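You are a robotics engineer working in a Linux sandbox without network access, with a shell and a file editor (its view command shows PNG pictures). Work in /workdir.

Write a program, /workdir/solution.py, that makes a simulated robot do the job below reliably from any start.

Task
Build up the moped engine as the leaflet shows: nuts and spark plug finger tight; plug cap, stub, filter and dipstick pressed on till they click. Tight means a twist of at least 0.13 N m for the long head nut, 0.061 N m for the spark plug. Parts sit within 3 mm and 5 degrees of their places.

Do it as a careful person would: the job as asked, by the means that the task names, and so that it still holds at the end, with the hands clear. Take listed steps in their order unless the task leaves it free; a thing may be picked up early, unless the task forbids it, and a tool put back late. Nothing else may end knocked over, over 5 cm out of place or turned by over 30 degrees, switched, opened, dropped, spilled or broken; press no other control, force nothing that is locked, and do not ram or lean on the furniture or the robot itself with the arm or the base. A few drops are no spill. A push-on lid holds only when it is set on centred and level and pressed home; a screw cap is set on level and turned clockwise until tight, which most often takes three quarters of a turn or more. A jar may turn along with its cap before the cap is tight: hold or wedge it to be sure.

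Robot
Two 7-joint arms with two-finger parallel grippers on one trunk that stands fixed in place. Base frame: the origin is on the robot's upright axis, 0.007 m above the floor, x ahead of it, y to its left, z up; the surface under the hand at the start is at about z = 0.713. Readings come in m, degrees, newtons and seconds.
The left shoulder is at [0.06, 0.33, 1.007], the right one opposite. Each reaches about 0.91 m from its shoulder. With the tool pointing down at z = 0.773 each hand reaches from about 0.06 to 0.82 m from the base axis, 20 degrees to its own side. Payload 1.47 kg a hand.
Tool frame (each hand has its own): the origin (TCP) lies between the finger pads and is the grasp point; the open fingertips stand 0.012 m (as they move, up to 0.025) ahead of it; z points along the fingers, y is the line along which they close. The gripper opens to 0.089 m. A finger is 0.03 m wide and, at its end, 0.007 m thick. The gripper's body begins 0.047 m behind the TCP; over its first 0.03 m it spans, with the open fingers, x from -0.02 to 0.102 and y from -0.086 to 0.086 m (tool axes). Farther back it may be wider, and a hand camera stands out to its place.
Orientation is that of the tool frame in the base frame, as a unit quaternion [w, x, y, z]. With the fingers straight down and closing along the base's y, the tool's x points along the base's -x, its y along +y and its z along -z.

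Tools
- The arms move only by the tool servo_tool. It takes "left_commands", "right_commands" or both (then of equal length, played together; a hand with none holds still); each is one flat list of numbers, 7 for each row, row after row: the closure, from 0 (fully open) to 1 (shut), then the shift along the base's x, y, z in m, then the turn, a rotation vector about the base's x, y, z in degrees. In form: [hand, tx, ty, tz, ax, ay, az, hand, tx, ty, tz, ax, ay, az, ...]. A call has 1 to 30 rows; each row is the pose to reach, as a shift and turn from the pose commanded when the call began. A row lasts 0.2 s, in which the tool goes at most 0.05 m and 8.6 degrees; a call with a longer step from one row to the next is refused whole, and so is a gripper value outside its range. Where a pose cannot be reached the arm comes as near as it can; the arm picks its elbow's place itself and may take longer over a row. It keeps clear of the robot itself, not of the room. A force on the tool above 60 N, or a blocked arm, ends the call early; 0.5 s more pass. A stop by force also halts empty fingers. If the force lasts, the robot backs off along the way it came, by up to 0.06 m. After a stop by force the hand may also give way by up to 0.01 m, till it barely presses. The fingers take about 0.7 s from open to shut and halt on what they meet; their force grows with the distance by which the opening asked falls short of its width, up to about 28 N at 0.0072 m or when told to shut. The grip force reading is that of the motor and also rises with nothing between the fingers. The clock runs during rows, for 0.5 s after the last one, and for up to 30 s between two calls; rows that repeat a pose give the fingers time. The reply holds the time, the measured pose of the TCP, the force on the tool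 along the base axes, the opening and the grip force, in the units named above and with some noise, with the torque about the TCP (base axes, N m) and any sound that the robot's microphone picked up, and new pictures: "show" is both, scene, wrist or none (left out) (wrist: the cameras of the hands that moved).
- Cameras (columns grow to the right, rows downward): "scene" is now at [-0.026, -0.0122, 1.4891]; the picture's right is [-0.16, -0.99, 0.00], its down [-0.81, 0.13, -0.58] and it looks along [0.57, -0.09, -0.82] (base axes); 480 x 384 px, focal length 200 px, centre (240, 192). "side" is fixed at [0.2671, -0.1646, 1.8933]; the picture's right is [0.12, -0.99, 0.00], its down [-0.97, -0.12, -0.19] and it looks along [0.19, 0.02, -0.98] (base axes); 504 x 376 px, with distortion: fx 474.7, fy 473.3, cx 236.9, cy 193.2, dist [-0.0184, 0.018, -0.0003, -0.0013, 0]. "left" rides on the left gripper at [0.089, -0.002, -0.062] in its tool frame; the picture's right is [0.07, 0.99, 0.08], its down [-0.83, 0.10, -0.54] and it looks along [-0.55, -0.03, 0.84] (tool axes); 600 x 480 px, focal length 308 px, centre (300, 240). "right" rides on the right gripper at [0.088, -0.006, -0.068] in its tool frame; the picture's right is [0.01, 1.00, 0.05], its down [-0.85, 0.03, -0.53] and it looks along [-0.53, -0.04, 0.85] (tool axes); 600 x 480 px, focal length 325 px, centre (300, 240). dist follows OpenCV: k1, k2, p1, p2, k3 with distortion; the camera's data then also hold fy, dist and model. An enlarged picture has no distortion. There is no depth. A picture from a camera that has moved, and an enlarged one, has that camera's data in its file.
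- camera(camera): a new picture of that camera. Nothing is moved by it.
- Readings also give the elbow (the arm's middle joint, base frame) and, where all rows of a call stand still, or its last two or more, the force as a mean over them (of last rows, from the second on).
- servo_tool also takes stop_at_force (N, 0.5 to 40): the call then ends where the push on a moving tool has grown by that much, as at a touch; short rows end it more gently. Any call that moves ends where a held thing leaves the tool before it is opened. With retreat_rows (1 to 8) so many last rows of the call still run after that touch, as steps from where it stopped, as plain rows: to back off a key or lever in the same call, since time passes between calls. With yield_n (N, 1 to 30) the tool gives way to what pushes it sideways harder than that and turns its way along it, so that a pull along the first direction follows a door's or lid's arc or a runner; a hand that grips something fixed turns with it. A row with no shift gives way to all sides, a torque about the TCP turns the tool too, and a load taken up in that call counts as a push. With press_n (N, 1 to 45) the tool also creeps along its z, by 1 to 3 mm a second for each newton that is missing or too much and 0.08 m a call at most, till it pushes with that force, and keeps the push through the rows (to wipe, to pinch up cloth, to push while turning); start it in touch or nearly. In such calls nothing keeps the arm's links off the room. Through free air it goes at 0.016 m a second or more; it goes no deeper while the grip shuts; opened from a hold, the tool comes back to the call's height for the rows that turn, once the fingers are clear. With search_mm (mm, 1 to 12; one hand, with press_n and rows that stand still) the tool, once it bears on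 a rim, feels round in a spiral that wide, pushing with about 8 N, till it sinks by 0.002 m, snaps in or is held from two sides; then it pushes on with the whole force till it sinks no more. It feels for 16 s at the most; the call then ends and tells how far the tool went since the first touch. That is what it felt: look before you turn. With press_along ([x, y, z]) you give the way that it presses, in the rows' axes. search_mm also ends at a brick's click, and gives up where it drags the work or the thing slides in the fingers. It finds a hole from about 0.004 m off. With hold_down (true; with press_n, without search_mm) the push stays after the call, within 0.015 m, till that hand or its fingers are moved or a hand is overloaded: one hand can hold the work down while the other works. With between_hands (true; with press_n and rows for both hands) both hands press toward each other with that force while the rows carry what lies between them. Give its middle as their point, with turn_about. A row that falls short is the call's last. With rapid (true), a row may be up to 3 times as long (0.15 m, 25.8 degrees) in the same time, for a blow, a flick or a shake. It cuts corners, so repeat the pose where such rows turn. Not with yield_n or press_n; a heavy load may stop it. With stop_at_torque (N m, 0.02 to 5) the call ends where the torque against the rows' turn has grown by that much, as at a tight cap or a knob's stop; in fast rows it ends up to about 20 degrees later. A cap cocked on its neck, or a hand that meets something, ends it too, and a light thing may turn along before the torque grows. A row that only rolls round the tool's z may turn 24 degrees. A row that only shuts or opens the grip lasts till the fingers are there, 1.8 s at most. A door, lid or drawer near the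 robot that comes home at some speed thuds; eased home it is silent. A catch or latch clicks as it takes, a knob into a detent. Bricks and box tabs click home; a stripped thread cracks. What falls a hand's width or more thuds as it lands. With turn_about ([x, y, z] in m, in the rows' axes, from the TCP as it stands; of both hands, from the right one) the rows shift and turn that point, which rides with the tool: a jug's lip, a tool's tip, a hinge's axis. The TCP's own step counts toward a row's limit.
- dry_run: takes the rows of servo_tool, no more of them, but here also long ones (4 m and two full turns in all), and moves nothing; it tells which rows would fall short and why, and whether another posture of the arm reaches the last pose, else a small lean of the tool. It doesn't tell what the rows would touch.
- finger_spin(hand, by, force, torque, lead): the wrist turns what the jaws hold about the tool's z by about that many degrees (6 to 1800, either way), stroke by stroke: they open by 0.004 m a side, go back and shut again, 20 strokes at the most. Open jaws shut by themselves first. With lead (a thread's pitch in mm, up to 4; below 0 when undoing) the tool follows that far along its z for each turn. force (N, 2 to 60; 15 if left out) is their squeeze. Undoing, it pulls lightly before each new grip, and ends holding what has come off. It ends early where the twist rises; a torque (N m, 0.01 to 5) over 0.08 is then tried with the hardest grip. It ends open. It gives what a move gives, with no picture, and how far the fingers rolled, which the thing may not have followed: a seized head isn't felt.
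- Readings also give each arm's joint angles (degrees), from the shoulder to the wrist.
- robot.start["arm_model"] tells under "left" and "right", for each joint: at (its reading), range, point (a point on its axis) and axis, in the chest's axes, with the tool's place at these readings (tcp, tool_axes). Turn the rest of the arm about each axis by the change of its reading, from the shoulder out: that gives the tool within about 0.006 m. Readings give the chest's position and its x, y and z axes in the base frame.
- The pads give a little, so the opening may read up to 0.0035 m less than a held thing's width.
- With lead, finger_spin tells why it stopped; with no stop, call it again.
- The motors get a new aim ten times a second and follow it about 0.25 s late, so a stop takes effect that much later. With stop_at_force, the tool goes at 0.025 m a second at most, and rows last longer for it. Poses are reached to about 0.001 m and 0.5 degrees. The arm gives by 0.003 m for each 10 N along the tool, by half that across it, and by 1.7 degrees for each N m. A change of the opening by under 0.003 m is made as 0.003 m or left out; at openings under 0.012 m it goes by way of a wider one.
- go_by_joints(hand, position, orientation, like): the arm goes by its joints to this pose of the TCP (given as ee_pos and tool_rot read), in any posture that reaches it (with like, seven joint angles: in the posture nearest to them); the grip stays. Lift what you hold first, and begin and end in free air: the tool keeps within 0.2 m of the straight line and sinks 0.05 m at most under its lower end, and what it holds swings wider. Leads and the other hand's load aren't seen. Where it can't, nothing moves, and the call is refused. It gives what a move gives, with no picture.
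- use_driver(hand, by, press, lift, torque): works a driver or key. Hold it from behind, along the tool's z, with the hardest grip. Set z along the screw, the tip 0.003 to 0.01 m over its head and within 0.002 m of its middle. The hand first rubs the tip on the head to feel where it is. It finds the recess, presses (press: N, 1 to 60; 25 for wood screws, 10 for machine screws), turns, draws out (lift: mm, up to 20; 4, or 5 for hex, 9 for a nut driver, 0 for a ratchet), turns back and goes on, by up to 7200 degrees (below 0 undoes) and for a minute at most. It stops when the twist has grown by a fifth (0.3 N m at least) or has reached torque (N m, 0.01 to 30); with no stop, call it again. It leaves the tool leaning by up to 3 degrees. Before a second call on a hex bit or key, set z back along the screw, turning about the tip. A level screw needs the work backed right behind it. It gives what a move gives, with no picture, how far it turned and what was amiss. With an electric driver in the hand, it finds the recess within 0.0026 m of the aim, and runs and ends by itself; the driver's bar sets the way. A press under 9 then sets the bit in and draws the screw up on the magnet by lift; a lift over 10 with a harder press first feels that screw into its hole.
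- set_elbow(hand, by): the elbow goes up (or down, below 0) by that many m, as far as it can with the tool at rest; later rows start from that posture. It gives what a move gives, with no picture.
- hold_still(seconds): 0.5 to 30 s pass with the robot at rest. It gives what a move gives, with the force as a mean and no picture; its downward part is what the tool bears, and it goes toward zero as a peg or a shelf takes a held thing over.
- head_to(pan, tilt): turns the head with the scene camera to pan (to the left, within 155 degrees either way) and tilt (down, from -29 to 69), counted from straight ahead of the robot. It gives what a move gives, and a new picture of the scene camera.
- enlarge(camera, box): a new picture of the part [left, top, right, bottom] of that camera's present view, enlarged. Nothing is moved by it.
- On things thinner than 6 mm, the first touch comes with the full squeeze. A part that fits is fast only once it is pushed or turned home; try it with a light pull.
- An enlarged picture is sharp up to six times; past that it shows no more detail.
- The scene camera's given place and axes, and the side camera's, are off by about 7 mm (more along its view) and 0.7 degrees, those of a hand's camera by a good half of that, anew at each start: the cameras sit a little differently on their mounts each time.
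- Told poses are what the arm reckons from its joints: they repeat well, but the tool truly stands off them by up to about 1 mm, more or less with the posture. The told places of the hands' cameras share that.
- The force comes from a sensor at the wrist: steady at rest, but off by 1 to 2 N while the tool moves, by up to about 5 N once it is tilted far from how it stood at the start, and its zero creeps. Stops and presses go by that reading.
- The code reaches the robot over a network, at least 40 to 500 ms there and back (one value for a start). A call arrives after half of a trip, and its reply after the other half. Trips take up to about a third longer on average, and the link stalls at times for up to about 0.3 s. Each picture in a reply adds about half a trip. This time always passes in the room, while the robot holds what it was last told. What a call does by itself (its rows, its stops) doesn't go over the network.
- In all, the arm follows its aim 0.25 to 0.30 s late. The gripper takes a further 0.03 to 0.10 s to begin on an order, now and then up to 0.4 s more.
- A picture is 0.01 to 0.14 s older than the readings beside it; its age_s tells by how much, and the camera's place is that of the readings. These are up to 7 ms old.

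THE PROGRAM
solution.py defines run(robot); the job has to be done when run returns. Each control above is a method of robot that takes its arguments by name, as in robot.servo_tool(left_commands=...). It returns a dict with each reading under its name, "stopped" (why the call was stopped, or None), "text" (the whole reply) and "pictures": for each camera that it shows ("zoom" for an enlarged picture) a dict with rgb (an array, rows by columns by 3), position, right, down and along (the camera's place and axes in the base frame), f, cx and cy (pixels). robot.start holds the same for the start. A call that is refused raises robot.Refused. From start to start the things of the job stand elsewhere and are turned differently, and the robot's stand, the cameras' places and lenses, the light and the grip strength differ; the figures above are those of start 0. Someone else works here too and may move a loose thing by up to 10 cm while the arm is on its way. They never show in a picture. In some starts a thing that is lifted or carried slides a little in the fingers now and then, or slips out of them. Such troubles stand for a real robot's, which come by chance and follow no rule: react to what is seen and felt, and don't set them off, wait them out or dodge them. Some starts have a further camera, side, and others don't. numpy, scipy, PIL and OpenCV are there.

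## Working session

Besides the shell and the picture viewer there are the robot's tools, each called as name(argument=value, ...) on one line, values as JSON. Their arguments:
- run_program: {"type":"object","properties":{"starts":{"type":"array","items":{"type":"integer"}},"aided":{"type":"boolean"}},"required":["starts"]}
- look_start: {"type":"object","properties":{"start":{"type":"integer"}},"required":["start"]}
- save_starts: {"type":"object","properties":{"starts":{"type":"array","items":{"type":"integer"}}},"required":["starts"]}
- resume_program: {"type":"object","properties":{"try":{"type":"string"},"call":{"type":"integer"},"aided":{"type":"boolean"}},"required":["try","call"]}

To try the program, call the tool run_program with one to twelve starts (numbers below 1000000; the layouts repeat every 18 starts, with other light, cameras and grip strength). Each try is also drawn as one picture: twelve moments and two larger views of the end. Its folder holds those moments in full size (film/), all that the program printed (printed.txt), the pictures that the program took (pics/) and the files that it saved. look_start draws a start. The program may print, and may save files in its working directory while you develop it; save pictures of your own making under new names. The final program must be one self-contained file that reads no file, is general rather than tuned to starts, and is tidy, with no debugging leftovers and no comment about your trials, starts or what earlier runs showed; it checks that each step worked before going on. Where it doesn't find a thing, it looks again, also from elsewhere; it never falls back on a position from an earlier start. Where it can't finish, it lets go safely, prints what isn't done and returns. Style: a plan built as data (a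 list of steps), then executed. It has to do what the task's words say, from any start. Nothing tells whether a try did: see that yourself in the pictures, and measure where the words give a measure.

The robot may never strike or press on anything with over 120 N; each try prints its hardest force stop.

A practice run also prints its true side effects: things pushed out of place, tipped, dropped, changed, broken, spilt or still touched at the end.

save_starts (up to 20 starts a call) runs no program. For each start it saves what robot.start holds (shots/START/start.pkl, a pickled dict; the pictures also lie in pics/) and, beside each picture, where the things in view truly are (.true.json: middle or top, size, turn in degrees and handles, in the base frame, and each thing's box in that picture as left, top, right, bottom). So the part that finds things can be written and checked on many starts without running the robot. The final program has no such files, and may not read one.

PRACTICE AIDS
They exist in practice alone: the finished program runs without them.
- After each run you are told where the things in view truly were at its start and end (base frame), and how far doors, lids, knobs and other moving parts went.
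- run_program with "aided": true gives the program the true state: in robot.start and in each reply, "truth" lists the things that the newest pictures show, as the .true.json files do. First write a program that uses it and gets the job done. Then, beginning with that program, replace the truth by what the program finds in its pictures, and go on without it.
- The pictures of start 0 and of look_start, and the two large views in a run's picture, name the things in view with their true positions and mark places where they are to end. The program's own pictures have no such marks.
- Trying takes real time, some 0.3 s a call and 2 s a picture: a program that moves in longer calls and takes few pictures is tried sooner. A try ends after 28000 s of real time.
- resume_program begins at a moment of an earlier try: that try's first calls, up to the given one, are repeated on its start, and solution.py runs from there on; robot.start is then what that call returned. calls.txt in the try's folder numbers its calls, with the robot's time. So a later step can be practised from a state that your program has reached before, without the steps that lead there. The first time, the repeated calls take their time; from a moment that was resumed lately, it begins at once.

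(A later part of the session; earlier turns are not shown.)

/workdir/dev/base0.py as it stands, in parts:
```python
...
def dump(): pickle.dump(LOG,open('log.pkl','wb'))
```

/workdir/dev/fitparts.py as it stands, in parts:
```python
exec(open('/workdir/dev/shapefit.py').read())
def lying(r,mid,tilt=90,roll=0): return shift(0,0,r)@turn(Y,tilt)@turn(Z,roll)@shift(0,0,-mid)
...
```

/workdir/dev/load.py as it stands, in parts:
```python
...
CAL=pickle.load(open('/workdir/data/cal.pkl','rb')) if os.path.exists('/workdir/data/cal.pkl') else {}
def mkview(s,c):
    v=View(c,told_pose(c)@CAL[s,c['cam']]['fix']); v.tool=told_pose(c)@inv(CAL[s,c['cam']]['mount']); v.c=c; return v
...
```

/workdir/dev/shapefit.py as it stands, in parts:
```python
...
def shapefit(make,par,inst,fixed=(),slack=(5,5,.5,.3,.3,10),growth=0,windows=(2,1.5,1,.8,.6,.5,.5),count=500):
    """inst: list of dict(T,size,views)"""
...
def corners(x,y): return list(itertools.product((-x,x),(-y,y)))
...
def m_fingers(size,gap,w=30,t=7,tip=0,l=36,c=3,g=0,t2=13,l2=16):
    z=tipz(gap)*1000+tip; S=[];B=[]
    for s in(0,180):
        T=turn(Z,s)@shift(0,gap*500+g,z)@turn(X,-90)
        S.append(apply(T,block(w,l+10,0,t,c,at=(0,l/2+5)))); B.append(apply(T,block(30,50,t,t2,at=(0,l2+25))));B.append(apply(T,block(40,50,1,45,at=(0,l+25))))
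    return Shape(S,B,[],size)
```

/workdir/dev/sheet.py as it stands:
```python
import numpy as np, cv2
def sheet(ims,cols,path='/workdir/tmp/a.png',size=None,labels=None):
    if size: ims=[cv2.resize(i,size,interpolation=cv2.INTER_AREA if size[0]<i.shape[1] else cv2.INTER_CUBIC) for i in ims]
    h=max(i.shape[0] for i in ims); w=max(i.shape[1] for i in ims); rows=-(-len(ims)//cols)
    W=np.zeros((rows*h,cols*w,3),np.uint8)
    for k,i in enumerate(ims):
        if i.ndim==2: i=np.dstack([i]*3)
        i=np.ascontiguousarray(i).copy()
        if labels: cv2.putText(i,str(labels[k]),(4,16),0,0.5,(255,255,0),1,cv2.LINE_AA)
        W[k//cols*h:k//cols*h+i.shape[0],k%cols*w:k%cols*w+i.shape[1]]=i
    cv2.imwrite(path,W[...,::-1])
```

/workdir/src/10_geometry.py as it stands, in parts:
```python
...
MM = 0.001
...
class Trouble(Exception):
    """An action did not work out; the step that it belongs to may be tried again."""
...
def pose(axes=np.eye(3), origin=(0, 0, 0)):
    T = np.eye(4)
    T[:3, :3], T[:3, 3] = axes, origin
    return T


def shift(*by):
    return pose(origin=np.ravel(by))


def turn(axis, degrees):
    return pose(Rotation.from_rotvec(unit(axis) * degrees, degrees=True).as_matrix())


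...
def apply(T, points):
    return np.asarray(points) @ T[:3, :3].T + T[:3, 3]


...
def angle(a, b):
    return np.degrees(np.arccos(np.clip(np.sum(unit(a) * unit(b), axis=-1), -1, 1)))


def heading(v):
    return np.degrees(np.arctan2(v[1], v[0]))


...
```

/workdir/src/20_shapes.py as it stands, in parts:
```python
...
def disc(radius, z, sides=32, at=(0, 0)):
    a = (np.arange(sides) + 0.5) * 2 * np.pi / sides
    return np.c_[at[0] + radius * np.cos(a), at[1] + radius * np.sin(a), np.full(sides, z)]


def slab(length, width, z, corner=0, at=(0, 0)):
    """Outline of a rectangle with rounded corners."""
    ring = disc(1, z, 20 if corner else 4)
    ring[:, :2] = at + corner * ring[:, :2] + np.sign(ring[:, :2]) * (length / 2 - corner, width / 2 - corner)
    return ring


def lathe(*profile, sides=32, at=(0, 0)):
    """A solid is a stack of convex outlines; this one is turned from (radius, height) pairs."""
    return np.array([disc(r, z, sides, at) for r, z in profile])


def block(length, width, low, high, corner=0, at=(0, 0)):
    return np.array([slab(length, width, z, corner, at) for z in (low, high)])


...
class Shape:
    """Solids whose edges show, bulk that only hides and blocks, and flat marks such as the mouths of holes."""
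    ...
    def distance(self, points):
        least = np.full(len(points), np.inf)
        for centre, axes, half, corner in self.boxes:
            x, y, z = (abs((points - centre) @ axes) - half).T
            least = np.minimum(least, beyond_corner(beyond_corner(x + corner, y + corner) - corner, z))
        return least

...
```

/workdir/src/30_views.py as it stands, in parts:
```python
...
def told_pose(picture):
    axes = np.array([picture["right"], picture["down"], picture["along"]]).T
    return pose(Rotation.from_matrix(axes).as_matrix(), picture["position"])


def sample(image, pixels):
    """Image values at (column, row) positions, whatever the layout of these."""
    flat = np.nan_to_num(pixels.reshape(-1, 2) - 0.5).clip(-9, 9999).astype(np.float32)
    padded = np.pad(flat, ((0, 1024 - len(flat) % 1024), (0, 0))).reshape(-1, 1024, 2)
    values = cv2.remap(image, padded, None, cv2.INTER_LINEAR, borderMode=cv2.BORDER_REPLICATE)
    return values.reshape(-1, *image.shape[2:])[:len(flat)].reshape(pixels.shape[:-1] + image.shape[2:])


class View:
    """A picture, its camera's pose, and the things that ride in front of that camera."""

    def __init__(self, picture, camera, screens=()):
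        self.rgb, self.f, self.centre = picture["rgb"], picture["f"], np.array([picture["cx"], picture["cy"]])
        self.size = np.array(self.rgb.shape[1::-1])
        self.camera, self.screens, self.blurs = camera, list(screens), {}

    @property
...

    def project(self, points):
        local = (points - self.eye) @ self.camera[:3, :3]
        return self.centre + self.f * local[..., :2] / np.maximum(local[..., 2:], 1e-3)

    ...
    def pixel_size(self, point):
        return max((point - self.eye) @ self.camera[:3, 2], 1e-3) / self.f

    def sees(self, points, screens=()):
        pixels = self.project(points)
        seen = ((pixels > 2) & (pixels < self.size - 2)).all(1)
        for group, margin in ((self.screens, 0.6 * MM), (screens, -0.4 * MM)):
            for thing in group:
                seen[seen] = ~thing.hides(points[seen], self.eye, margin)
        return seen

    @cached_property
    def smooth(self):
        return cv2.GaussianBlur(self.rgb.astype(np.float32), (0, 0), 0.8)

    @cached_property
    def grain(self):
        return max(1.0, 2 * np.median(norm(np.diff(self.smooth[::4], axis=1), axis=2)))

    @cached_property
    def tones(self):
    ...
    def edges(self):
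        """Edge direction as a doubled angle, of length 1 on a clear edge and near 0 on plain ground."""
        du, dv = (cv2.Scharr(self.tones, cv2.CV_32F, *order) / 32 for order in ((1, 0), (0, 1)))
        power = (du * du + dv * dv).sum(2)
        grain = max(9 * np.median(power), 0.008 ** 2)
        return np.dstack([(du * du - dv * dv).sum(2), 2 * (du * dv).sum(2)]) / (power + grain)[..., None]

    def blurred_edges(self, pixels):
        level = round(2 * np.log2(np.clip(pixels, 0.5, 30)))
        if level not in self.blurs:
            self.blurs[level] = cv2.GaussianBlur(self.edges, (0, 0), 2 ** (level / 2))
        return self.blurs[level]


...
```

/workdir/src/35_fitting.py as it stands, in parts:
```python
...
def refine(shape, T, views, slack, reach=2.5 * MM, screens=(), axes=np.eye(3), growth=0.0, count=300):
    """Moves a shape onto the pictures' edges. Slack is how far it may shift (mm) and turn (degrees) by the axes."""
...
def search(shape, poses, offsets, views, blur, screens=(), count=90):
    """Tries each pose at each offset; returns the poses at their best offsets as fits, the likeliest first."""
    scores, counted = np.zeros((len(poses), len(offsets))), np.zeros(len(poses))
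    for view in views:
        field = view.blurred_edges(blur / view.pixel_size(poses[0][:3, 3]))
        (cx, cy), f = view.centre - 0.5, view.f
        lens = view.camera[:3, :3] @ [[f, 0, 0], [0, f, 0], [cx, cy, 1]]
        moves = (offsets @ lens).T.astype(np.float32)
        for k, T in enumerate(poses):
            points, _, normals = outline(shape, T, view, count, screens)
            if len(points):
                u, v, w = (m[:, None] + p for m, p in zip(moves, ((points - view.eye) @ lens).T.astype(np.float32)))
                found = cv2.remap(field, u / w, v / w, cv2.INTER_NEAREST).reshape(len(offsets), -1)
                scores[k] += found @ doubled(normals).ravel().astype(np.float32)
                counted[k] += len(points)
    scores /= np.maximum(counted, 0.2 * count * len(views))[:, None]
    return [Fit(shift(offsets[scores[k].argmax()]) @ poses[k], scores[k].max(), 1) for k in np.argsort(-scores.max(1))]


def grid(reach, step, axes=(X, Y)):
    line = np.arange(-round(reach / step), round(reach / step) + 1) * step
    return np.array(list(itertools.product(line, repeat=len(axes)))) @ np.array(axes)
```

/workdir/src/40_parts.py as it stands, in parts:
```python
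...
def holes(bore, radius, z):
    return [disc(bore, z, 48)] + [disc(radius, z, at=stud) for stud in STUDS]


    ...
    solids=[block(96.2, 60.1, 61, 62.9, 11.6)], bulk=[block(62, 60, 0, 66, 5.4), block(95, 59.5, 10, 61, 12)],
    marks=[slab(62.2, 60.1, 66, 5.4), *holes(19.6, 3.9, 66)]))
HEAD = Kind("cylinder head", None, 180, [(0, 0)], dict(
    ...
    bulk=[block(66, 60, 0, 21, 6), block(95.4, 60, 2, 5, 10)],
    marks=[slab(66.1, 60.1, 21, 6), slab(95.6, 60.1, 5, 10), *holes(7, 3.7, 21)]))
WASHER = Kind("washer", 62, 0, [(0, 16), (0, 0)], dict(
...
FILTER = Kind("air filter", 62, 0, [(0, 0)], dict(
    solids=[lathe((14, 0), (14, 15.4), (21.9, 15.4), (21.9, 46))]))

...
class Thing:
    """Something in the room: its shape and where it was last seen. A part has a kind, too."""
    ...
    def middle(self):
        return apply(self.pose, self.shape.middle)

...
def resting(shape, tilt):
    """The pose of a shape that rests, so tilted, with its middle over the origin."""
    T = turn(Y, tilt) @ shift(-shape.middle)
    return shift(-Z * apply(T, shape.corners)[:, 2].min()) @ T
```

View /workdir/tmp/a.png

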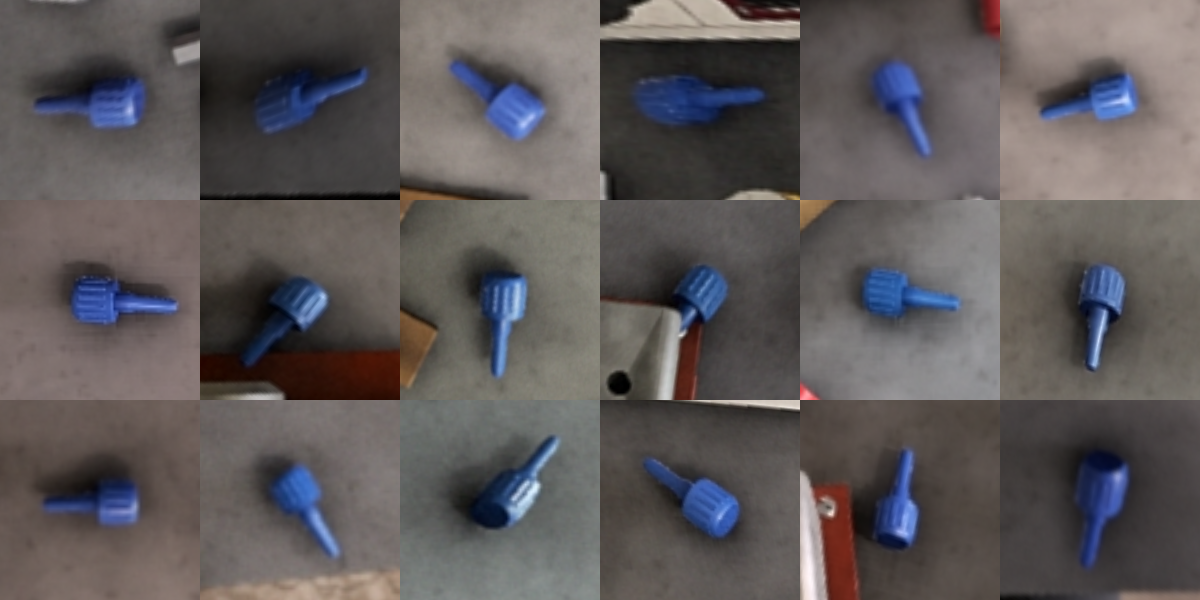

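```bash
cd /workdir && cat > src/50_bench.py <<'E'
# ---------------------------------------------------------------- finding things on the bench

def best(fits):
    return max(fits, key=lambda fit: fit.score)


def clearest(views, points, screens, count):
    """The views that show most of the points, and largest."""
    shares = [v.sees(points, screens).mean() ** 2 / v.pixel_size(points.mean(0)) for v in views]
    return [views[k] for k in np.argsort(shares)[::-1][:count] if shares[k] > 0]


def tinted(tones, hue, width=24):
    """Where tones are of that hue (degrees), or without colour if there is none."""
    chroma = tones[..., 1] + 1j * tones[..., 2]
    if hue is None:
        return abs(chroma) < 0.17
    return (abs(chroma) > 0.14) & (abs(np.angle(chroma / np.exp(1j * np.radians(hue)), deg=True)) < width)


class Bench:
    """The table and what is known to stand on it."""

    def __init__(self, view):
        """Takes the table, with the walls at its back and its left, from a view of the head's camera."""
        tops = {width: Shape([], [block(0.7, width, -0.03, 0)], [slab(0.7, width, 0)]) for width in (1.2, 1.24, 1.28)}
        poses = [shift(0.62, 0, 0.72) @ turn(Z, yaw) for yaw in np.arange(-18, 19, 1.5)]
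        fits = {width: refine(top, search(top, poses, grid(0.28, 0.01), [view], 8 * MM, count=200)[0].pose,
                              [view], (20, 20, 10, 0, 0, 3), 20 * MM) for width, top in tops.items()}
        width = max(fits, key=lambda w: fits[w].score)
        if fits[width].score < 0.25:
            raise Trouble("the table is not in view")
        self.table = Thing(tops[width], fits[width].pose)
        self.walls = Thing(Shape([block(3, 1, -1, 2, at=(0, width / 2 + 0.48)), block(1, 3, -1, 2, at=(0.83, 0))]),
                           fits[width].pose)
        self.engine = self.leaflet = self.size = None
        self.parts, self.clutter, self.shapes = [], [], {}

    @property
    def height(self):
        return self.table.pose[2, 3]

    def things(self, *but):
        return [t for t in (self.engine, self.leaflet, *self.parts) if t and t not in but]

    def cells(self, step):
        """A grid over the table's top."""
        x, y, _ = self.table.shape.corners.max(0)
        return apply(self.table.pose, np.mgrid[-x:x:step, -y:y:step, :1][..., 0].transpose(1, 2, 0))

    def tones(self, view):
        """A view's tones, counted from those of the bare table."""
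        cells = self.cells(0.025).reshape(-1, 3)
        bare = cells[view.sees(cells, self.things())]
        return view.tones - (np.median(sample(view.tones, view.project(bare)), 0) if len(bare) else 0)

    def find_engine(self, views, spots):
        """Finds the engine, and by it the table's height and the size of the kit."""
        levels = self.height + np.arange(-30, 30) * MM
        over = spots[:, 2] - levels[:, None]
        level = levels[np.argmax(np.sum(abs(over) < 2.5 * MM, 1) - np.sum(abs(over + 15 * MM) < 11 * MM, 1))]
        found = []
        for size, tile in itertools.product((0.965, 1.03), grid(0.16, 0.16)):
            centre = np.r_[apply(self.table.pose, tile)[:2], level]
            poses = [shift(centre) @ turn(Z, heading(self.table.pose[:, 0]) + yaw) for yaw in range(-110, -69, 5)]
            near = clearest(views, centre + grid(0.1, 0.05) + 0.08 * Z, (), 4)
            if near:
                found.append((search(Shape(**ENGINE, size=size * MM), poses, grid(0.08, 0.005), near, 2.5 * MM,
                                     count=150)[0], size))
        fits = []
        for fit, size in sorted(found, key=lambda f: -f[0].score)[:3]:
            near = clearest(views, apply(fit.pose, Shape(**ENGINE, size=MM).corners[::9]), (), 8)
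            for reach in (6 * MM, 4 * MM, 2.5 * MM):
                fit = refine(Shape(**ENGINE, size=size * MM), fit.pose, near, (5, 5, 4, 0, 0, 3), reach, growth=0.03,
                             count=600)
                size *= fit.growth
            fits.append(fit._replace(growth=size))
        fit = best(fits)
        if fit.score < 0.35:
            raise Trouble("the engine is not in view")
        self.size = fit.growth * MM
        self.engine = Thing(Shape(**ENGINE, size=self.size), fit.pose)
        self.table.pose = shift(Z * (fit.pose[2, 3] - self.height)) @ self.table.pose

    def find_leaflet(self, overview, views):
        poses = [shift(0.78, 0, self.height) @ turn(Z, yaw) for yaw in range(-20, 21, 2)]
        shapes = [Shape(**LEAFLET, size=size * MM) for size in np.arange(0.88, 1.14, 0.03)]
        fit, shape = max(((search(s, poses, grid(0.3, 0.01), [overview], 7 * MM, count=200)[0], s) for s in shapes),
                         key=lambda found: found[0].score)
        fit = refine(shape, fit.pose, [overview, *views], (15, 15, 0, 0, 0, 3), 10 * MM, [self.engine])
        self.leaflet = Thing(shape, fit.pose)

    def shape(self, kind):
        if kind.name not in self.shapes:
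            self.shapes[kind.name] = Shape(**kind.drawing, size=self.size)
        return self.shapes[kind.name]

    def hints(self, kind, views, cells, count):
        """The places among the cells where colour and edges suggest such a part."""
        shape, others = self.shape(kind), self.things()
        tilt, support = kind.rests[0]
        top = apply(resting(shape, tilt), shape.corners)[:, 2].max()
        points = cells.reshape(-1, 3) + Z * (support * MM + top * (1 if kind is BARREL else 0.6))
        lure, sightings = np.zeros(len(points)), np.zeros(len(points))
        for view in views:
            seen = view.sees(points, others)
            if seen.any():
                signs = tinted(self.tones(view), kind.hue) * norm(view.edges, axis=2)
                signs = cv2.GaussianBlur(signs, (0, 0), 0.45 * shape.radius * view.f / (view.eye[2] - self.height))
                lure[seen] += np.log(sample(signs, view.project(points[seen])) + 0.01) - np.log(0.01)
                sightings += seen
        lure /= sightings + 0.3
        for thing in others:
            lure[thing.distance(points) < 4 * MM] = 0
        lure = lure.reshape(cells.shape[:2])
        span = max(3, int(shape.radius / norm(cells[0, 0] - cells[0, 1])))
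        peaks = (lure == ndimage.maximum_filter(lure, span)) & (lure > 1)
        return cells[peaks][np.argsort(-lure[peaks])[:count]]

    def recognise(self, kind, place, views, rests, reach, screens):
        """The best fit of such a part that rests on the table within reach of a place."""
        shape, fits = self.shape(kind), []
        step = max(1.2 * MM, shape.radius / 18)
        for tilt, support in rests:
            yaws = np.arange(0, 360 if tilt % 180 else kind.period + 1e-3, 7.5 if shape.radius > 0.03 else 12)
            poses = [shift(*place[:2], self.height + support * MM) @ turn(Z, y) @ resting(shape, tilt) for y in yaws]
            fits += search(shape, poses, grid(reach, step), views, 0.7 * step, screens, 70)[:4]
        return sorted(fits, key=lambda fit: -fit.score)

    def find(self, kind, views, count):
        """Up to so many parts of that kind, other than the known ones, the likeliest first."""
        shape, screens, rough = self.shape(kind), self.things(), []
        for place in self.hints(kind, views, self.cells(4 * MM), 8 + 4 * count):
            near = clearest(views, place + grid(shape.radius, shape.radius) + Z * shape.radius / 2, screens, 5)
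            if near:
                rough.append((self.recognise(kind, place, near[:4], kind.rests, 6 * MM + shape.radius / 2, screens), near))
        fits = [best(refine(shape, f.pose, near, (3, 3, 1, 0, 0, 8), screens=screens, count=120) for f in tries[:3])
                for tries, near in sorted(rough, key=lambda r: -r[0][0].score)[:count + 3]]
        found = []
        for fit in sorted(fits, key=lambda f: -f.score):
            part = Thing(shape, fit.pose, kind)
            part.score = fit.score
            if all(norm(part.middle - other.middle) > 0.8 * shape.radius for other in found):
                found.append(part)
        return found


E
cat >> dev/load.py <<'E'
def wide_data(s): return pickle.load(open(f'/workdir/data/wide_{s}.pkl','rb'))
TRUE={'base gasket':'base gasket','copper head gasket':'copper head gasket','cylinder barrel':'finned cylinder barrel','cylinder head':'cylinder head','washer':'thick washer','head nut':'long head nut','spark plug':'spark plug','plug cap':'spark plug cap','dipstick':'oil dipstick','intake stub':'intake stub','air filter':'air filter'}
E
cat > dev/t_find.py <<'E'
exec(open('/workdir/dev/shapefit.py').read())
cv2.setNumThreads(1)
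for s in map(int,sys.argv[1:]):
    d=wide_data(s); t0=time.time(); c=d['log'][0]; ov=View(c,told_pose(c))
    V=[mkview(s,c) for c in d['log'] if c['tag']=='survey']
    for v in V: v.screens=[Thing(m_fingers(MM,v.c['gap']),v.tool)]
    b=Bench(ov); b.find_engine(V,np.r_[CAL[s,'left']['spots'],CAL[s,'right']['spots']]); b.find_leaflet(ov,V); out=f'{s} {b.size*1000:.3f} t{time.time()-t0:.0f}'
    for kind,n in[(BARREL,1),(BASE_GASKET,1),(HEAD_GASKET,1),(HEAD,1),(FILTER,1),(CAP,1),(DIPSTICK,1),(PLUG,1),(STUB,1),(WASHER,4),(NUT,4)]:
        F=b.find(kind,V,n); b.parts+=F[:n]; tr=[t['centre'] for t in d['truth'] if t['name']==TRUE[kind.name]]
        err=max([min(norm(p.middle-t) for p in F[:n]) for t in tr]+[0]) if F else 1
        out+=f" | {kind.name.split()[-1][:4]} {F[:n][-1].score:.2f}/{F[n].score if len(F)>n else 0:.2f}"+(f' ERR {err*1000:.0f}' if err>.003 else '')
    print(out.replace('0.','.'),f't{time.time()-t0:.0f}',flush=True)
    pickle.dump([(t.kind.name,t.pose) for t in b.parts],open(f'data/parts_{s}.pkl','wb'))
E
(python dev/t_find.py 18 19 20 21 22 23 24 25 26 > tmp/o1 2>&1 & python dev/t_find.py 27 28 29 30 31 32 33 34 35 > tmp/o2 2>&1; wait; cat tmp/o1 tmp/o2)
```

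```text
18 1.040 t5 | barr .86/.46 | gask .91/.00 | gask .93/.93 ERR 193 | head .73/.33 | filt .83/.38 | cap .86/.56 | dips .62/.21 | plug .55/.46 ERR 487 | stub .74/.29 | wash .24/.23 ERR 143 | nut .41/.39 ERR 332 t42
19 1.037 t5 | barr .92/.23 | gask .87/.00 | gask .92/.88 | head .76/.28 | filt .43/.28 ERR 396 | cap .85/.75 | dips .60/.00 | plug .47/.37 | stub .70/.30 | wash .63/.00 ERR 47 | nut .43/.42 ERR 65 t38
20 1.011 t5 | barr .88/.43 | gask .88/.00 | gask .93/.93 | head .71/.45 | filt .86/.41 | cap .84/.76 | dips .67/.00 | plug .52/.30 | stub .75/.37 | wash .64/.64 ERR 48 | nut .43/.40 ERR 255 t39
21 1.013 t5 | barr .40/.23 ERR 16 | gask .79/.00 | gask .84/.78 | head .61/.39 | filt .80/.37 | cap .82/.49 | dips .62/.00 | plug .45/.31 | stub .72/.39 | wash .65/.63 | nut .50/.40 ERR 310 t37
22 .936 t5 | barr .89/.50 | gask .90/.00 | gask .90/.48 | head .59/.46 | filt .85/.44 | cap .76/.70 | dips .59/.00 | plug .54/.39 | stub .67/.44 | wash .67/.60 | nut .45/.44 ERR 5 t37
23 .942 t5 | barr .89/.37 | gask .86/.00 | gask .91/.84 | head .64/.46 | filt .78/.46 | cap .80/.61 | dips .64/.00 | plug .49/.36 | stub .76/.36 | wash .56/.40 ERR 43 | nut .43/.43 ERR 169 t39
24 1.025 t5 | barr .91/.23 | gask .93/.00 | gask .96/.94 ERR 303 | head .57/.48 | filt .82/.45 | cap .84/.63 | dips .69/.33 | plug .52/.33 | stub .76/.47 | wash .66/.31 | nut .48/.46 ERR 205 t39
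25 1.024 t5 | barr .88/.27 | gask .94/.00 | gask .93/.90 | head .75/.35 | filt .67/.40 | cap .81/.80 | dips .66/.31 | plug .56/.35 | stub .62/.25 | wash .57/.49 ERR 48 | nut .38/.36 ERR 50 t36
26 1.021 t5 | barr .90/.30 | gask .83/.00 | gask .90/.88 | head .65/.38 | filt .80/.37 | cap .86/.86 ERR 316 | dips .60/.58 | plug .55/.39 | stub .71/.38 | wash .54/.50 ERR 48 | nut .43/.41 ERR 5 t37
27 .998 t5 | barr .26/.19 ERR 210 | gask .87/.00 | gask .93/.87 ERR 289 | head .70/.41 | filt .83/.37 | cap .72/.52 | dips .53/.36 | plug .56/.21 | stub .70/.38 | wash .64/.57 | nut .42/.39 ERR 147 t40
28 .938 t5 | barr .82/.45 ERR 3 | gask .91/.00 | gask .93/.91 | head .70/.42 ERR 3 | filt .72/.42 | cap .82/.47 | dips .65/.23 | plug .41/.34 ERR 492 | stub .52/.36 ERR 6 | wash .61/.61 ERR 87 | nut .43/.42 ERR 356 t37
29 .954 t5 | barr .91/.41 | gask .90/.00 | gask .93/.93 | head .66/.44 | filt .83/.44 | cap .86/.52 | dips .64/.33 | plug .53/.35 | stub .67/.32 | wash .66/.41 ERR 88 | nut .47/.46 ERR 83 t37
30 .940 t4 | barr .79/.47 | gask .89/.00 | gask .91/.90 | head .71/.55 | filt .75/.45 | cap .79/.56 | dips .60/.05 | plug .52/.45 ERR 720 | stub .66/.39 | wash .54/.49 ERR 86 | nut .45/.44 ERR 139 t38
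31 .967 t5 | barr .86/.40 ERR 3 | gask .91/.00 | gask .90/.77 | head .73/.43 | filt .31/.29 ERR 240 | cap .78/.74 | dips .57/.00 | plug .55/.31 | stub .64/.35 | wash .49/.00 ERR 44 | nut .42/.37 t41
32 1.004 t5 | barr .79/.23 | gask .90/.00 | gask .92/.91 | head .72/.47 | filt .41/.32 ERR 669 | cap .78/.47 | dips .55/.00 | plug .44/.34 ERR 3 | stub .70/.42 | wash .59/.57 ERR 93 | nut .42/.37 ERR 52 t41
33 1.014 t5 | barr .91/.42 | gask .94/.00 | gask .92/.28 | head .78/.54 | filt .84/.40 | cap .82/.56 | dips .68/.21 | plug .43/.40 | stub .67/.28 | wash .60/.55 ERR 92 | nut .47/.42 ERR 4 t39
34 .928 t4 | barr .89/.37 | gask .93/.00 | gask .93/.77 ERR 258 | head .63/.44 | filt .82/.38 | cap .79/.56 | dips .60/.30 | plug .49/.29 | stub .65/.29 | wash .60/.52 ERR 44 | nut .50/.43 ERR 4 t38
35 1.054 t5 | barr .89/.44 | gask .86/.00 | gask .88/.47 | head .70/.33 | filt .83/.38 | cap .80/.38 | dips .55/.00 | plug .32/.25 ERR 452 | stub .60/.42 | wash .61/.56 ERR 47 | nut .46/.36 ERR 5 t39
```

```bash
cd /workdir && python - <<'E'
s=open('src/30_views.py').read()
a=s.index('        """Edge direction as a doubled angle'); b=s.index('    def blurred_edges')
s=s[:a]+'        return edge_field(self.tones)\n\n'+s[b:]
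s=s.replace('''class View:''','''def edge_field(tones, grain=0.008):
    """Edge direction as a doubled angle, of length 1 on a clear edge and near 0 on plain ground."""
    du, dv = (cv2.Scharr(tones, cv2.CV_32F, *order, scale=1 / 32) for order in ((1, 0), (0, 1)))
    uu, vv, uv = (cv2.transform(product, np.ones((1, 3))) for product in (du * du, dv * dv, du * dv))
    power = uu + vv + max(9 * np.median((uu + vv)[::4, ::4]), grain ** 2)
    return np.dstack([(uu - vv) / power, 2 * uv / power])


class View:''')
s=s.replace('''    @cached_property
    def smooth''','''    def uncovered(self, screens):
        """A picture that is 0 on the screens and 1 elsewhere."""
        mask = np.ones(self.rgb.shape[:2], np.uint8)
        for thing in (*self.screens, *screens):
            for piece in thing.shape.pieces:
                corners = self.project(apply(thing.pose, piece.reshape(-1, 3))).clip(-9999, 9999)
                cv2.fillConvexPoly(mask, cv2.convexHull(corners.astype(np.int32)), 0)
        return cv2.erode(mask, np.ones((5, 5))).astype(np.float32)

    def flatten(self, image, cells):
        """An image of this view, laid onto a flat grid of points."""
        rows, columns = np.array(cells.shape[:2]) - 1
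        origin = cells[0, 0]
        frame = np.c_[(cells[0, -1] - origin) / columns, (cells[-1, 0] - origin) / rows, origin - self.eye]
        return cv2.warpPerspective(image, self.lens.T @ frame, (columns + 1, rows + 1),
                                   flags=cv2.INTER_LINEAR | cv2.WARP_INVERSE_MAP)

    @cached_property
    def smooth''')
s=s.replace('''    def project(self''','''    @property
    def lens(self):
        """Takes an offset from the eye to homogeneous array indices."""
        return self.camera[:3, :3] @ [[self.f, 0, 0], [0, self.f, 0], [*self.centre - 0.5, 1]]

    def project(self''')
open('src/30_views.py','w').write(s)
s=open('src/35_fitting.py').read()
s=s.replace('''        (cx, cy), f = view.centre - 0.5, view.f
        lens = view.camera[:3, :3] @ [[f, 0, 0], [0, f, 0], [cx, cy, 1]]
''','''        lens = view.lens
''')
open('src/35_fitting.py','w').write(s)

s=open('src/40_parts.py').read()
s=s.replace("solids=[lathe((14, 0), (14, 15.4), (21.9, 15.4), (21.9, 46))]","solids=[lathe((14, 0), (14, 15.4), (21.9, 15.4), (21.9, 46))], marks=[disc(21.7, 46)]")
s=s.replace("marks=[slab(62.2, 60.1, 66, 5.4), *holes(19.6, 3.9, 66)]","marks=[*holes(19.6, 3.9, 66), slab(62.2, 60.1, 66, 5.4)]")
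s=s.replace("marks=[slab(66.1, 60.1, 21, 6), slab(95.6, 60.1, 5, 10), *holes(7, 3.7, 21)]","marks=[*holes(7, 3.7, 21), slab(66.1, 60.1, 21, 6), slab(95.6, 60.1, 5, 10)]")
open('src/40_parts.py','w').write(s)

s=open('src/50_bench.py').read()
a=s.index('    def hints('); 
s=s[:a]+'''    def mosaic(self, views, cells, layer):
        """The mean of what the views show at the cells, leaving out the things that are known."""
        total, weights = 0, 0.4
        for view in views:
            weight = view.flatten(view.uncovered(self.things()), cells) * ((cells - view.eye) @ view.camera[:3, 2] > 0)
            weight = cv2.erode(weight, np.ones((3, 3)))
            total, weights = total + np.atleast_3d(layer(view)) * weight[..., None], weights + weight
        return total / weights[..., None]

    def hints(self, kind, tilt, support, views, count):
        """Places that suggest such a part: by its round mark if it stands, else by its colour."""
        shape, step = self.shape(kind), 1.5 * MM
        rest = shift(0, 0, support * MM) @ resting(shape, tilt)
        mark = apply(rest, self.size * kind.drawing.get("marks", [disc(0, 0)])[0][0])
        if not tilt and mark[2] > (support + 1) * MM:
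            cells, radius = self.cells(step) + Z * mark[2], norm(mark[:2]) / step
            field = self.mosaic(views, cells, lambda view: edge_field(view.flatten(view.tones, cells), 0.03))
            v, u = np.mgrid[-20:21, -20:21]
            ring = np.exp(-(np.hypot(u, v) - radius) ** 2 + 2j * np.arctan2(v, u))
            lure = sum(cv2.filter2D(field[..., k], -1, part / abs(ring).sum())
                       for k, part in enumerate((ring.real, ring.imag)))
        else:
            cells = self.cells(step) + apply(rest, shape.middle)
            lure = self.mosaic(views, cells, lambda view: view.flatten(self.stands_out(view, kind.hue), cells))
            lure = cv2.GaussianBlur(lure ** 2, (0, 0), 0.35 * shape.radius / step)
        peaks = (lure == ndimage.maximum_filter(lure, int(1.5 * shape.radius / step))) & (lure > 0.02)
        return cells[peaks][np.argsort(-lure[peaks])[:count]], np.sort(lure[peaks])[::-1]

    def stands_out(self, view, hue):
        """Where a view shows that hue or, with none, bare metal that is brighter than the table around it."""
        tones = self.tones(view)
        marked = tinted(tones, hue)
        if hue is None:
            around = cv2.medianBlur((128 + 80 * tones[..., 0]).clip(0, 255).astype(np.uint8), 61)
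            marked &= 128 + 80 * (tones[..., 0] - 0.1) > around
        return marked.astype(np.float32)

    def recognise(self, kind, place, views, rests, reach, screens):
        """The best fit of such a part that rests within reach of a place."""
        shape, fits = self.shape(kind), []
        step = max(1.2 * MM, shape.radius / 25)
        for tilt, support in rests:
            yaws = np.arange(0, 360 if tilt % 180 else kind.period + 1e-3, 7.5 if shape.radius > 0.03 else 12)
            poses = [shift(*place[:2], self.height + support * MM) @ turn(Z, y) @ resting(shape, tilt) for y in yaws]
            fits += search(shape, poses, grid(reach, step), views[:4], 0.7 * step, screens, 70)[:4]
        return best(refine(shape, fit.pose, views, (3, 3, 1, 0, 0, 8), screens=screens, count=120)
                    for fit in sorted(fits, key=lambda fit: -fit.score)[:3])

    def find(self, kind, views, count):
        """Up to so many parts of that kind, other than the known ones, the likeliest first."""
        shape, screens, found = self.shape(kind), self.things(), []
        for rest in kind.rests[:1]:
            for place, lure in zip(*self.hints(kind, *rest, views, count + 2)):
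                near = clearest(views, place + grid(shape.radius, shape.radius), screens, 6)
                fit = self.recognise(kind, place, near, [rest], 4 * MM + shape.radius / 3, screens)
                part = Thing(shape, fit.pose, kind)
                part.score = fit.score; part.lure = lure
                if all(t.distance(part.middle[None])[0] > 2 * MM for t in screens + found):
                    found.append(part)
        return sorted(found, key=lambda part: -part.score)


'''
s=s.replace('''        cells = self.cells(0.025).reshape(-1, 3)
        bare = cells[view.sees(cells, self.things())]
''','''        cells = self.cells(0.03).reshape(-1, 3)
        bare = cells[view.sees(cells, [self.engine, self.leaflet])]
''')
open('src/50_bench.py','w').write(s)
s=open('dev/t_find.py').read()
s=s.replace('''{F[n].score if len(F)>n else 0:.2f}"''','''{F[n].score if len(F)>n else 0:.2f} ({min(p.lure for p in F[:n]):.2f}/{max([p.lure for p in F[n:]]+[0]):.2f})"''')
open('dev/t_find.py','w').write(s)
E
cat > dev/par.sh <<'E'
#!/bin/bash
(python $1 18 19 20 21 22 23 24 25 26 > tmp/o1 2>&1 & python $1 27 28 29 30 31 32 33 34 35 > tmp/o2 2>&1; wait; cat tmp/o1 tmp/o2)
E
chmod +x dev/par.sh; bash dev/par.sh dev/t_find.py | sed 's/\.//g'
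```

```text
18 1040 t5 | barr 87/09 (91/20) | gask 91/91 (90/89) ERR 114 | gask 83/27 (89/58) ERR 115 | head 70/18 (90/67) | filt 83/29 (79/24) | cap 84/31 (76/39) | dips 62/00 (61/00) | plug 25/24 (43/47) ERR 491 | stub 74/32 (83/42) | wash 39/35 (44/52) ERR 12 | nut 19/07 (61/73) ERR 386 t18
19 1037 t5 | barr 92/30 (90/31) | gask 88/87 (90/85) ERR 112 | gask 79/27 (85/55) ERR 113 | head 77/25 (89/77) | filt 78/28 (77/31) | cap 84/31 (79/42) | dips 57/00 (65/00) | plug 46/25 (40/37) ERR 3 | stub 70/29 (71/45) | wash 56/55 (57/51) ERR 47 | nut 08/07 (59/61) ERR 347 t17
20 1011 t4 | barr 88/18 (90/21) | gask 90/89 (89/87) ERR 103 | gask 83/27 (87/57) ERR 97 | head 71/17 (86/84) | filt 87/33 (83/31) | cap 81/48 (81/17) | dips 66/00 (61/00) | plug 53/21 (46/41) | stub 75/35 (80/41) | wash 62/59 (47/41) ERR 48 | nut 14/12 (49/74) ERR 293 t17
21 1013 t5 | barr 84/19 (84/34) | gask 80/79 (85/81) ERR 111 | gask 73/21 (81/60) ERR 110 | head 15/12 (75/73) ERR 526 | filt 80/24 (78/22) | cap 82/33 (80/82) | dips 63/00 (68/00) | plug 43/19 (35/54) | stub 73/32 (77/60) | wash 42/40 (63/60) ERR 45 | nut 16/13 (51/59) ERR 310 t16
22 936 t5 | barr 89/16 (92/24) | gask 91/87 (91/91) | gask 90/24 (91/60) | head 57/20 (84/78) | filt 84/38 (82/33) | cap 75/39 (78/83) | dips 60/00 (65/00) | plug 24/18 (37/35) ERR 595 | stub 68/43 (79/50) | wash 65/64 (42/58) | nut 10/10 (48/57) ERR 407 t16
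23 942 t5 | barr 89/19 (92/29) | gask 87/86 (90/87) ERR 99 | gask 79/27 (87/54) ERR 102 | head 62/21 (89/63) | filt 77/42 (76/34) | cap 80/43 (77/19) | dips 60/00 (60/00) | plug 30/22 (44/39) ERR 582 | stub 75/39 (73/36) | wash 65/55 (42/45) ERR 44 | nut 29/23 (44/52) ERR 293 t15
24 1025 t5 | barr 92/25 (91/33) | gask 93/90 (89/86) | gask 94/26 (86/66) | head 70/10 (90/73) | filt 86/34 (79/28) | cap 84/36 (74/72) | dips 69/00 (63/00) | plug 54/18 (39/46) | stub 75/33 (82/40) | wash 69/33 (54/23) | nut 18/15 (58/66) ERR 174 t17
25 1024 t5 | barr 90/17 (92/20) | gask 94/91 (90/92) | gask 94/18 (92/37) | head 74/11 (90/62) | filt 65/31 (52/27) | cap 79/75 (78/09) | dips 66/00 (68/00) | plug 55/28 (36/53) | stub 63/28 (72/32) | wash 50/19 (57/35) | nut 23/21 (49/64) ERR 140 t16
26 1021 t5 | barr 90/16 (90/26) | gask 88/84 (90/86) ERR 114 | gask 78/22 (86/62) ERR 115 | head 63/21 (88/65) | filt 77/27 (72/26) | cap 82/36 (80/36) | dips 57/00 (65/00) | plug 19/16 (44/50) ERR 559 | stub 69/30 (80/29) | wash 58/54 (50/57) ERR 48 | nut 19/01 (51/51) ERR 262 t16
27 998 t4 | barr 90/19 (92/22) | gask 88/83 (85/88) | gask 87/30 (88/74) | head 69/09 (89/69) | filt 84/32 (82/31) | cap 74/41 (78/76) | dips 47/00 (43/00) | plug 29/12 (51/38) ERR 376 | stub 74/41 (80/44) | wash 63/21 (41/34) | nut 20/13 (65/67) ERR 398 t17
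28 938 t4 | barr 81/21 (81/22) ERR 3 | gask 91/91 (87/91) | gask 93/16 (91/42) | head 67/18 (91/58) ERR 3 | filt 66/37 (60/32) | cap 82/40 (77/13) | dips 57/00 (60/00) | plug 25/21 (34/29) ERR 257 | stub 46/32 (58/43) ERR 3 | wash 19/16 (30/28) ERR 43 | nut 14/13 (40/57) ERR 309 t16
29 954 t4 | barr 91/19 (91/26) | gask 90/89 (88/90) | gask 93/22 (90/49) | head 66/23 (85/77) | filt 84/30 (79/28) | cap 86/33 (76/26) | dips 63/00 (66/00) | plug 28/24 (37/41) ERR 753 | stub 68/31 (74/43) | wash 66/66 (56/52) | nut 19/15 (41/72) ERR 499 t15
30 940 t5 | barr 79/20 (87/24) | gask 89/85 (90/86) ERR 111 | gask 81/29 (86/68) ERR 112 | head 66/23 (90/75) | filt 79/36 (77/30) | cap 79/30 (82/57) | dips 56/00 (65/00) | plug 32/28 (33/36) ERR 728 | stub 68/37 (69/43) | wash 50/47 (44/42) ERR 44 | nut 36/29 (50/62) ERR 119 t16
31 967 t5 | barr 82/24 (90/23) | gask 92/87 (87/89) | gask 90/26 (89/64) | head 70/27 (90/72) | filt 56/31 (50/31) | cap 78/41 (80/12) | dips 57/00 (65/00) | plug 20/14 (46/52) ERR 801 | stub 63/30 (68/32) | wash 47/44 (46/53) ERR 44 | nut 28/12 (55/87) ERR 222 t17
32 1004 t5 | barr 79/16 (86/22) | gask 91/90 (92/90) ERR 100 | gask 79/23 (90/50) ERR 100 | head 65/18 (88/81) | filt 53/30 (53/32) | cap 76/20 (71/29) | dips 53/00 (62/00) | plug 19/19 (31/33) ERR 957 | stub 35/31 (38/37) ERR 342 | wash 57/23 (51/38) ERR 48 | nut 17/11 (48/51) ERR 259 t16
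33 1014 t5 | barr 92/18 (93/20) | gask 92/90 (88/89) | gask 92/23 (89/52) | head 76/17 (92/80) | filt 81/35 (79/26) | cap 81/31 (78/44) | dips 68/00 (69/00) | plug 25/23 (44/54) ERR 591 | stub 67/26 (75/40) | wash 54/51 (51/53) ERR 46 | nut 22/19 (52/66) ERR 282 t18
34 928 t5 | barr 87/19 (90/22) | gask 92/84 (89/89) | gask 86/24 (89/52) | head 65/27 (86/75) | filt 83/38 (80/31) | cap 77/49 (83/89) | dips 59/13 (68/03) | plug 25/17 (64/46) ERR 466 | stub 66/31 (77/35) | wash 50/38 (35/41) ERR 42 | nut 32/24 (60/69) ERR 70 t17
35 1054 t5 | barr 90/27 (90/26) | gask 87/86 (86/87) ERR 102 | gask 75/27 (87/59) ERR 98 | head 64/17 (91/75) | filt 86/32 (78/30) | cap 77/32 (78/08) | dips 52/00 (71/00) | plug 26/18 (47/54) ERR 720 | stub 61/40 (68/51) | wash 62/57 (42/40) ERR 47 | nut 18/16 (57/62) ERR 317 t16
```

```bash
cd /workdir && cat > /tmp/a.py <<'E'
exec(open('/workdir/dev/shapefit.py').read())
ims=[]
for s in (18,28):
    d=wide_data(s); t0=time.time(); c=d['log'][0]; ov=View(c,told_pose(c))
    V=[mkview(s,c) for c in d['log'] if c['tag']=='survey']
    for v in V: v.screens=[Thing(m_fingers(MM,v.c['gap']),v.tool)]
    b=Bench(ov); b.find_engine(V,np.r_[CAL[s,'left']['spots'],CAL[s,'right']['spots']]); b.find_leaflet(ov,V)
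    cells=b.cells(.0015)+Z*.0065
    m=b.mosaic(V,cells,lambda v:v.flatten(b.stands_out(v,None),cells)); ims.append((m[::-1,::-1,0]*255).astype('u1'))
    cells=b.cells(.0015)+Z*.02
    m=b.mosaic(V,cells,lambda v:v.flatten(v.smooth,cells)); ims.append(m[::-1,::-1].astype('u1'))
sheet(ims,2)
E
time python /tmp/a.py
```

```text
real	0m9.080s
user	0m9.624s
sys	0m0.547s
```

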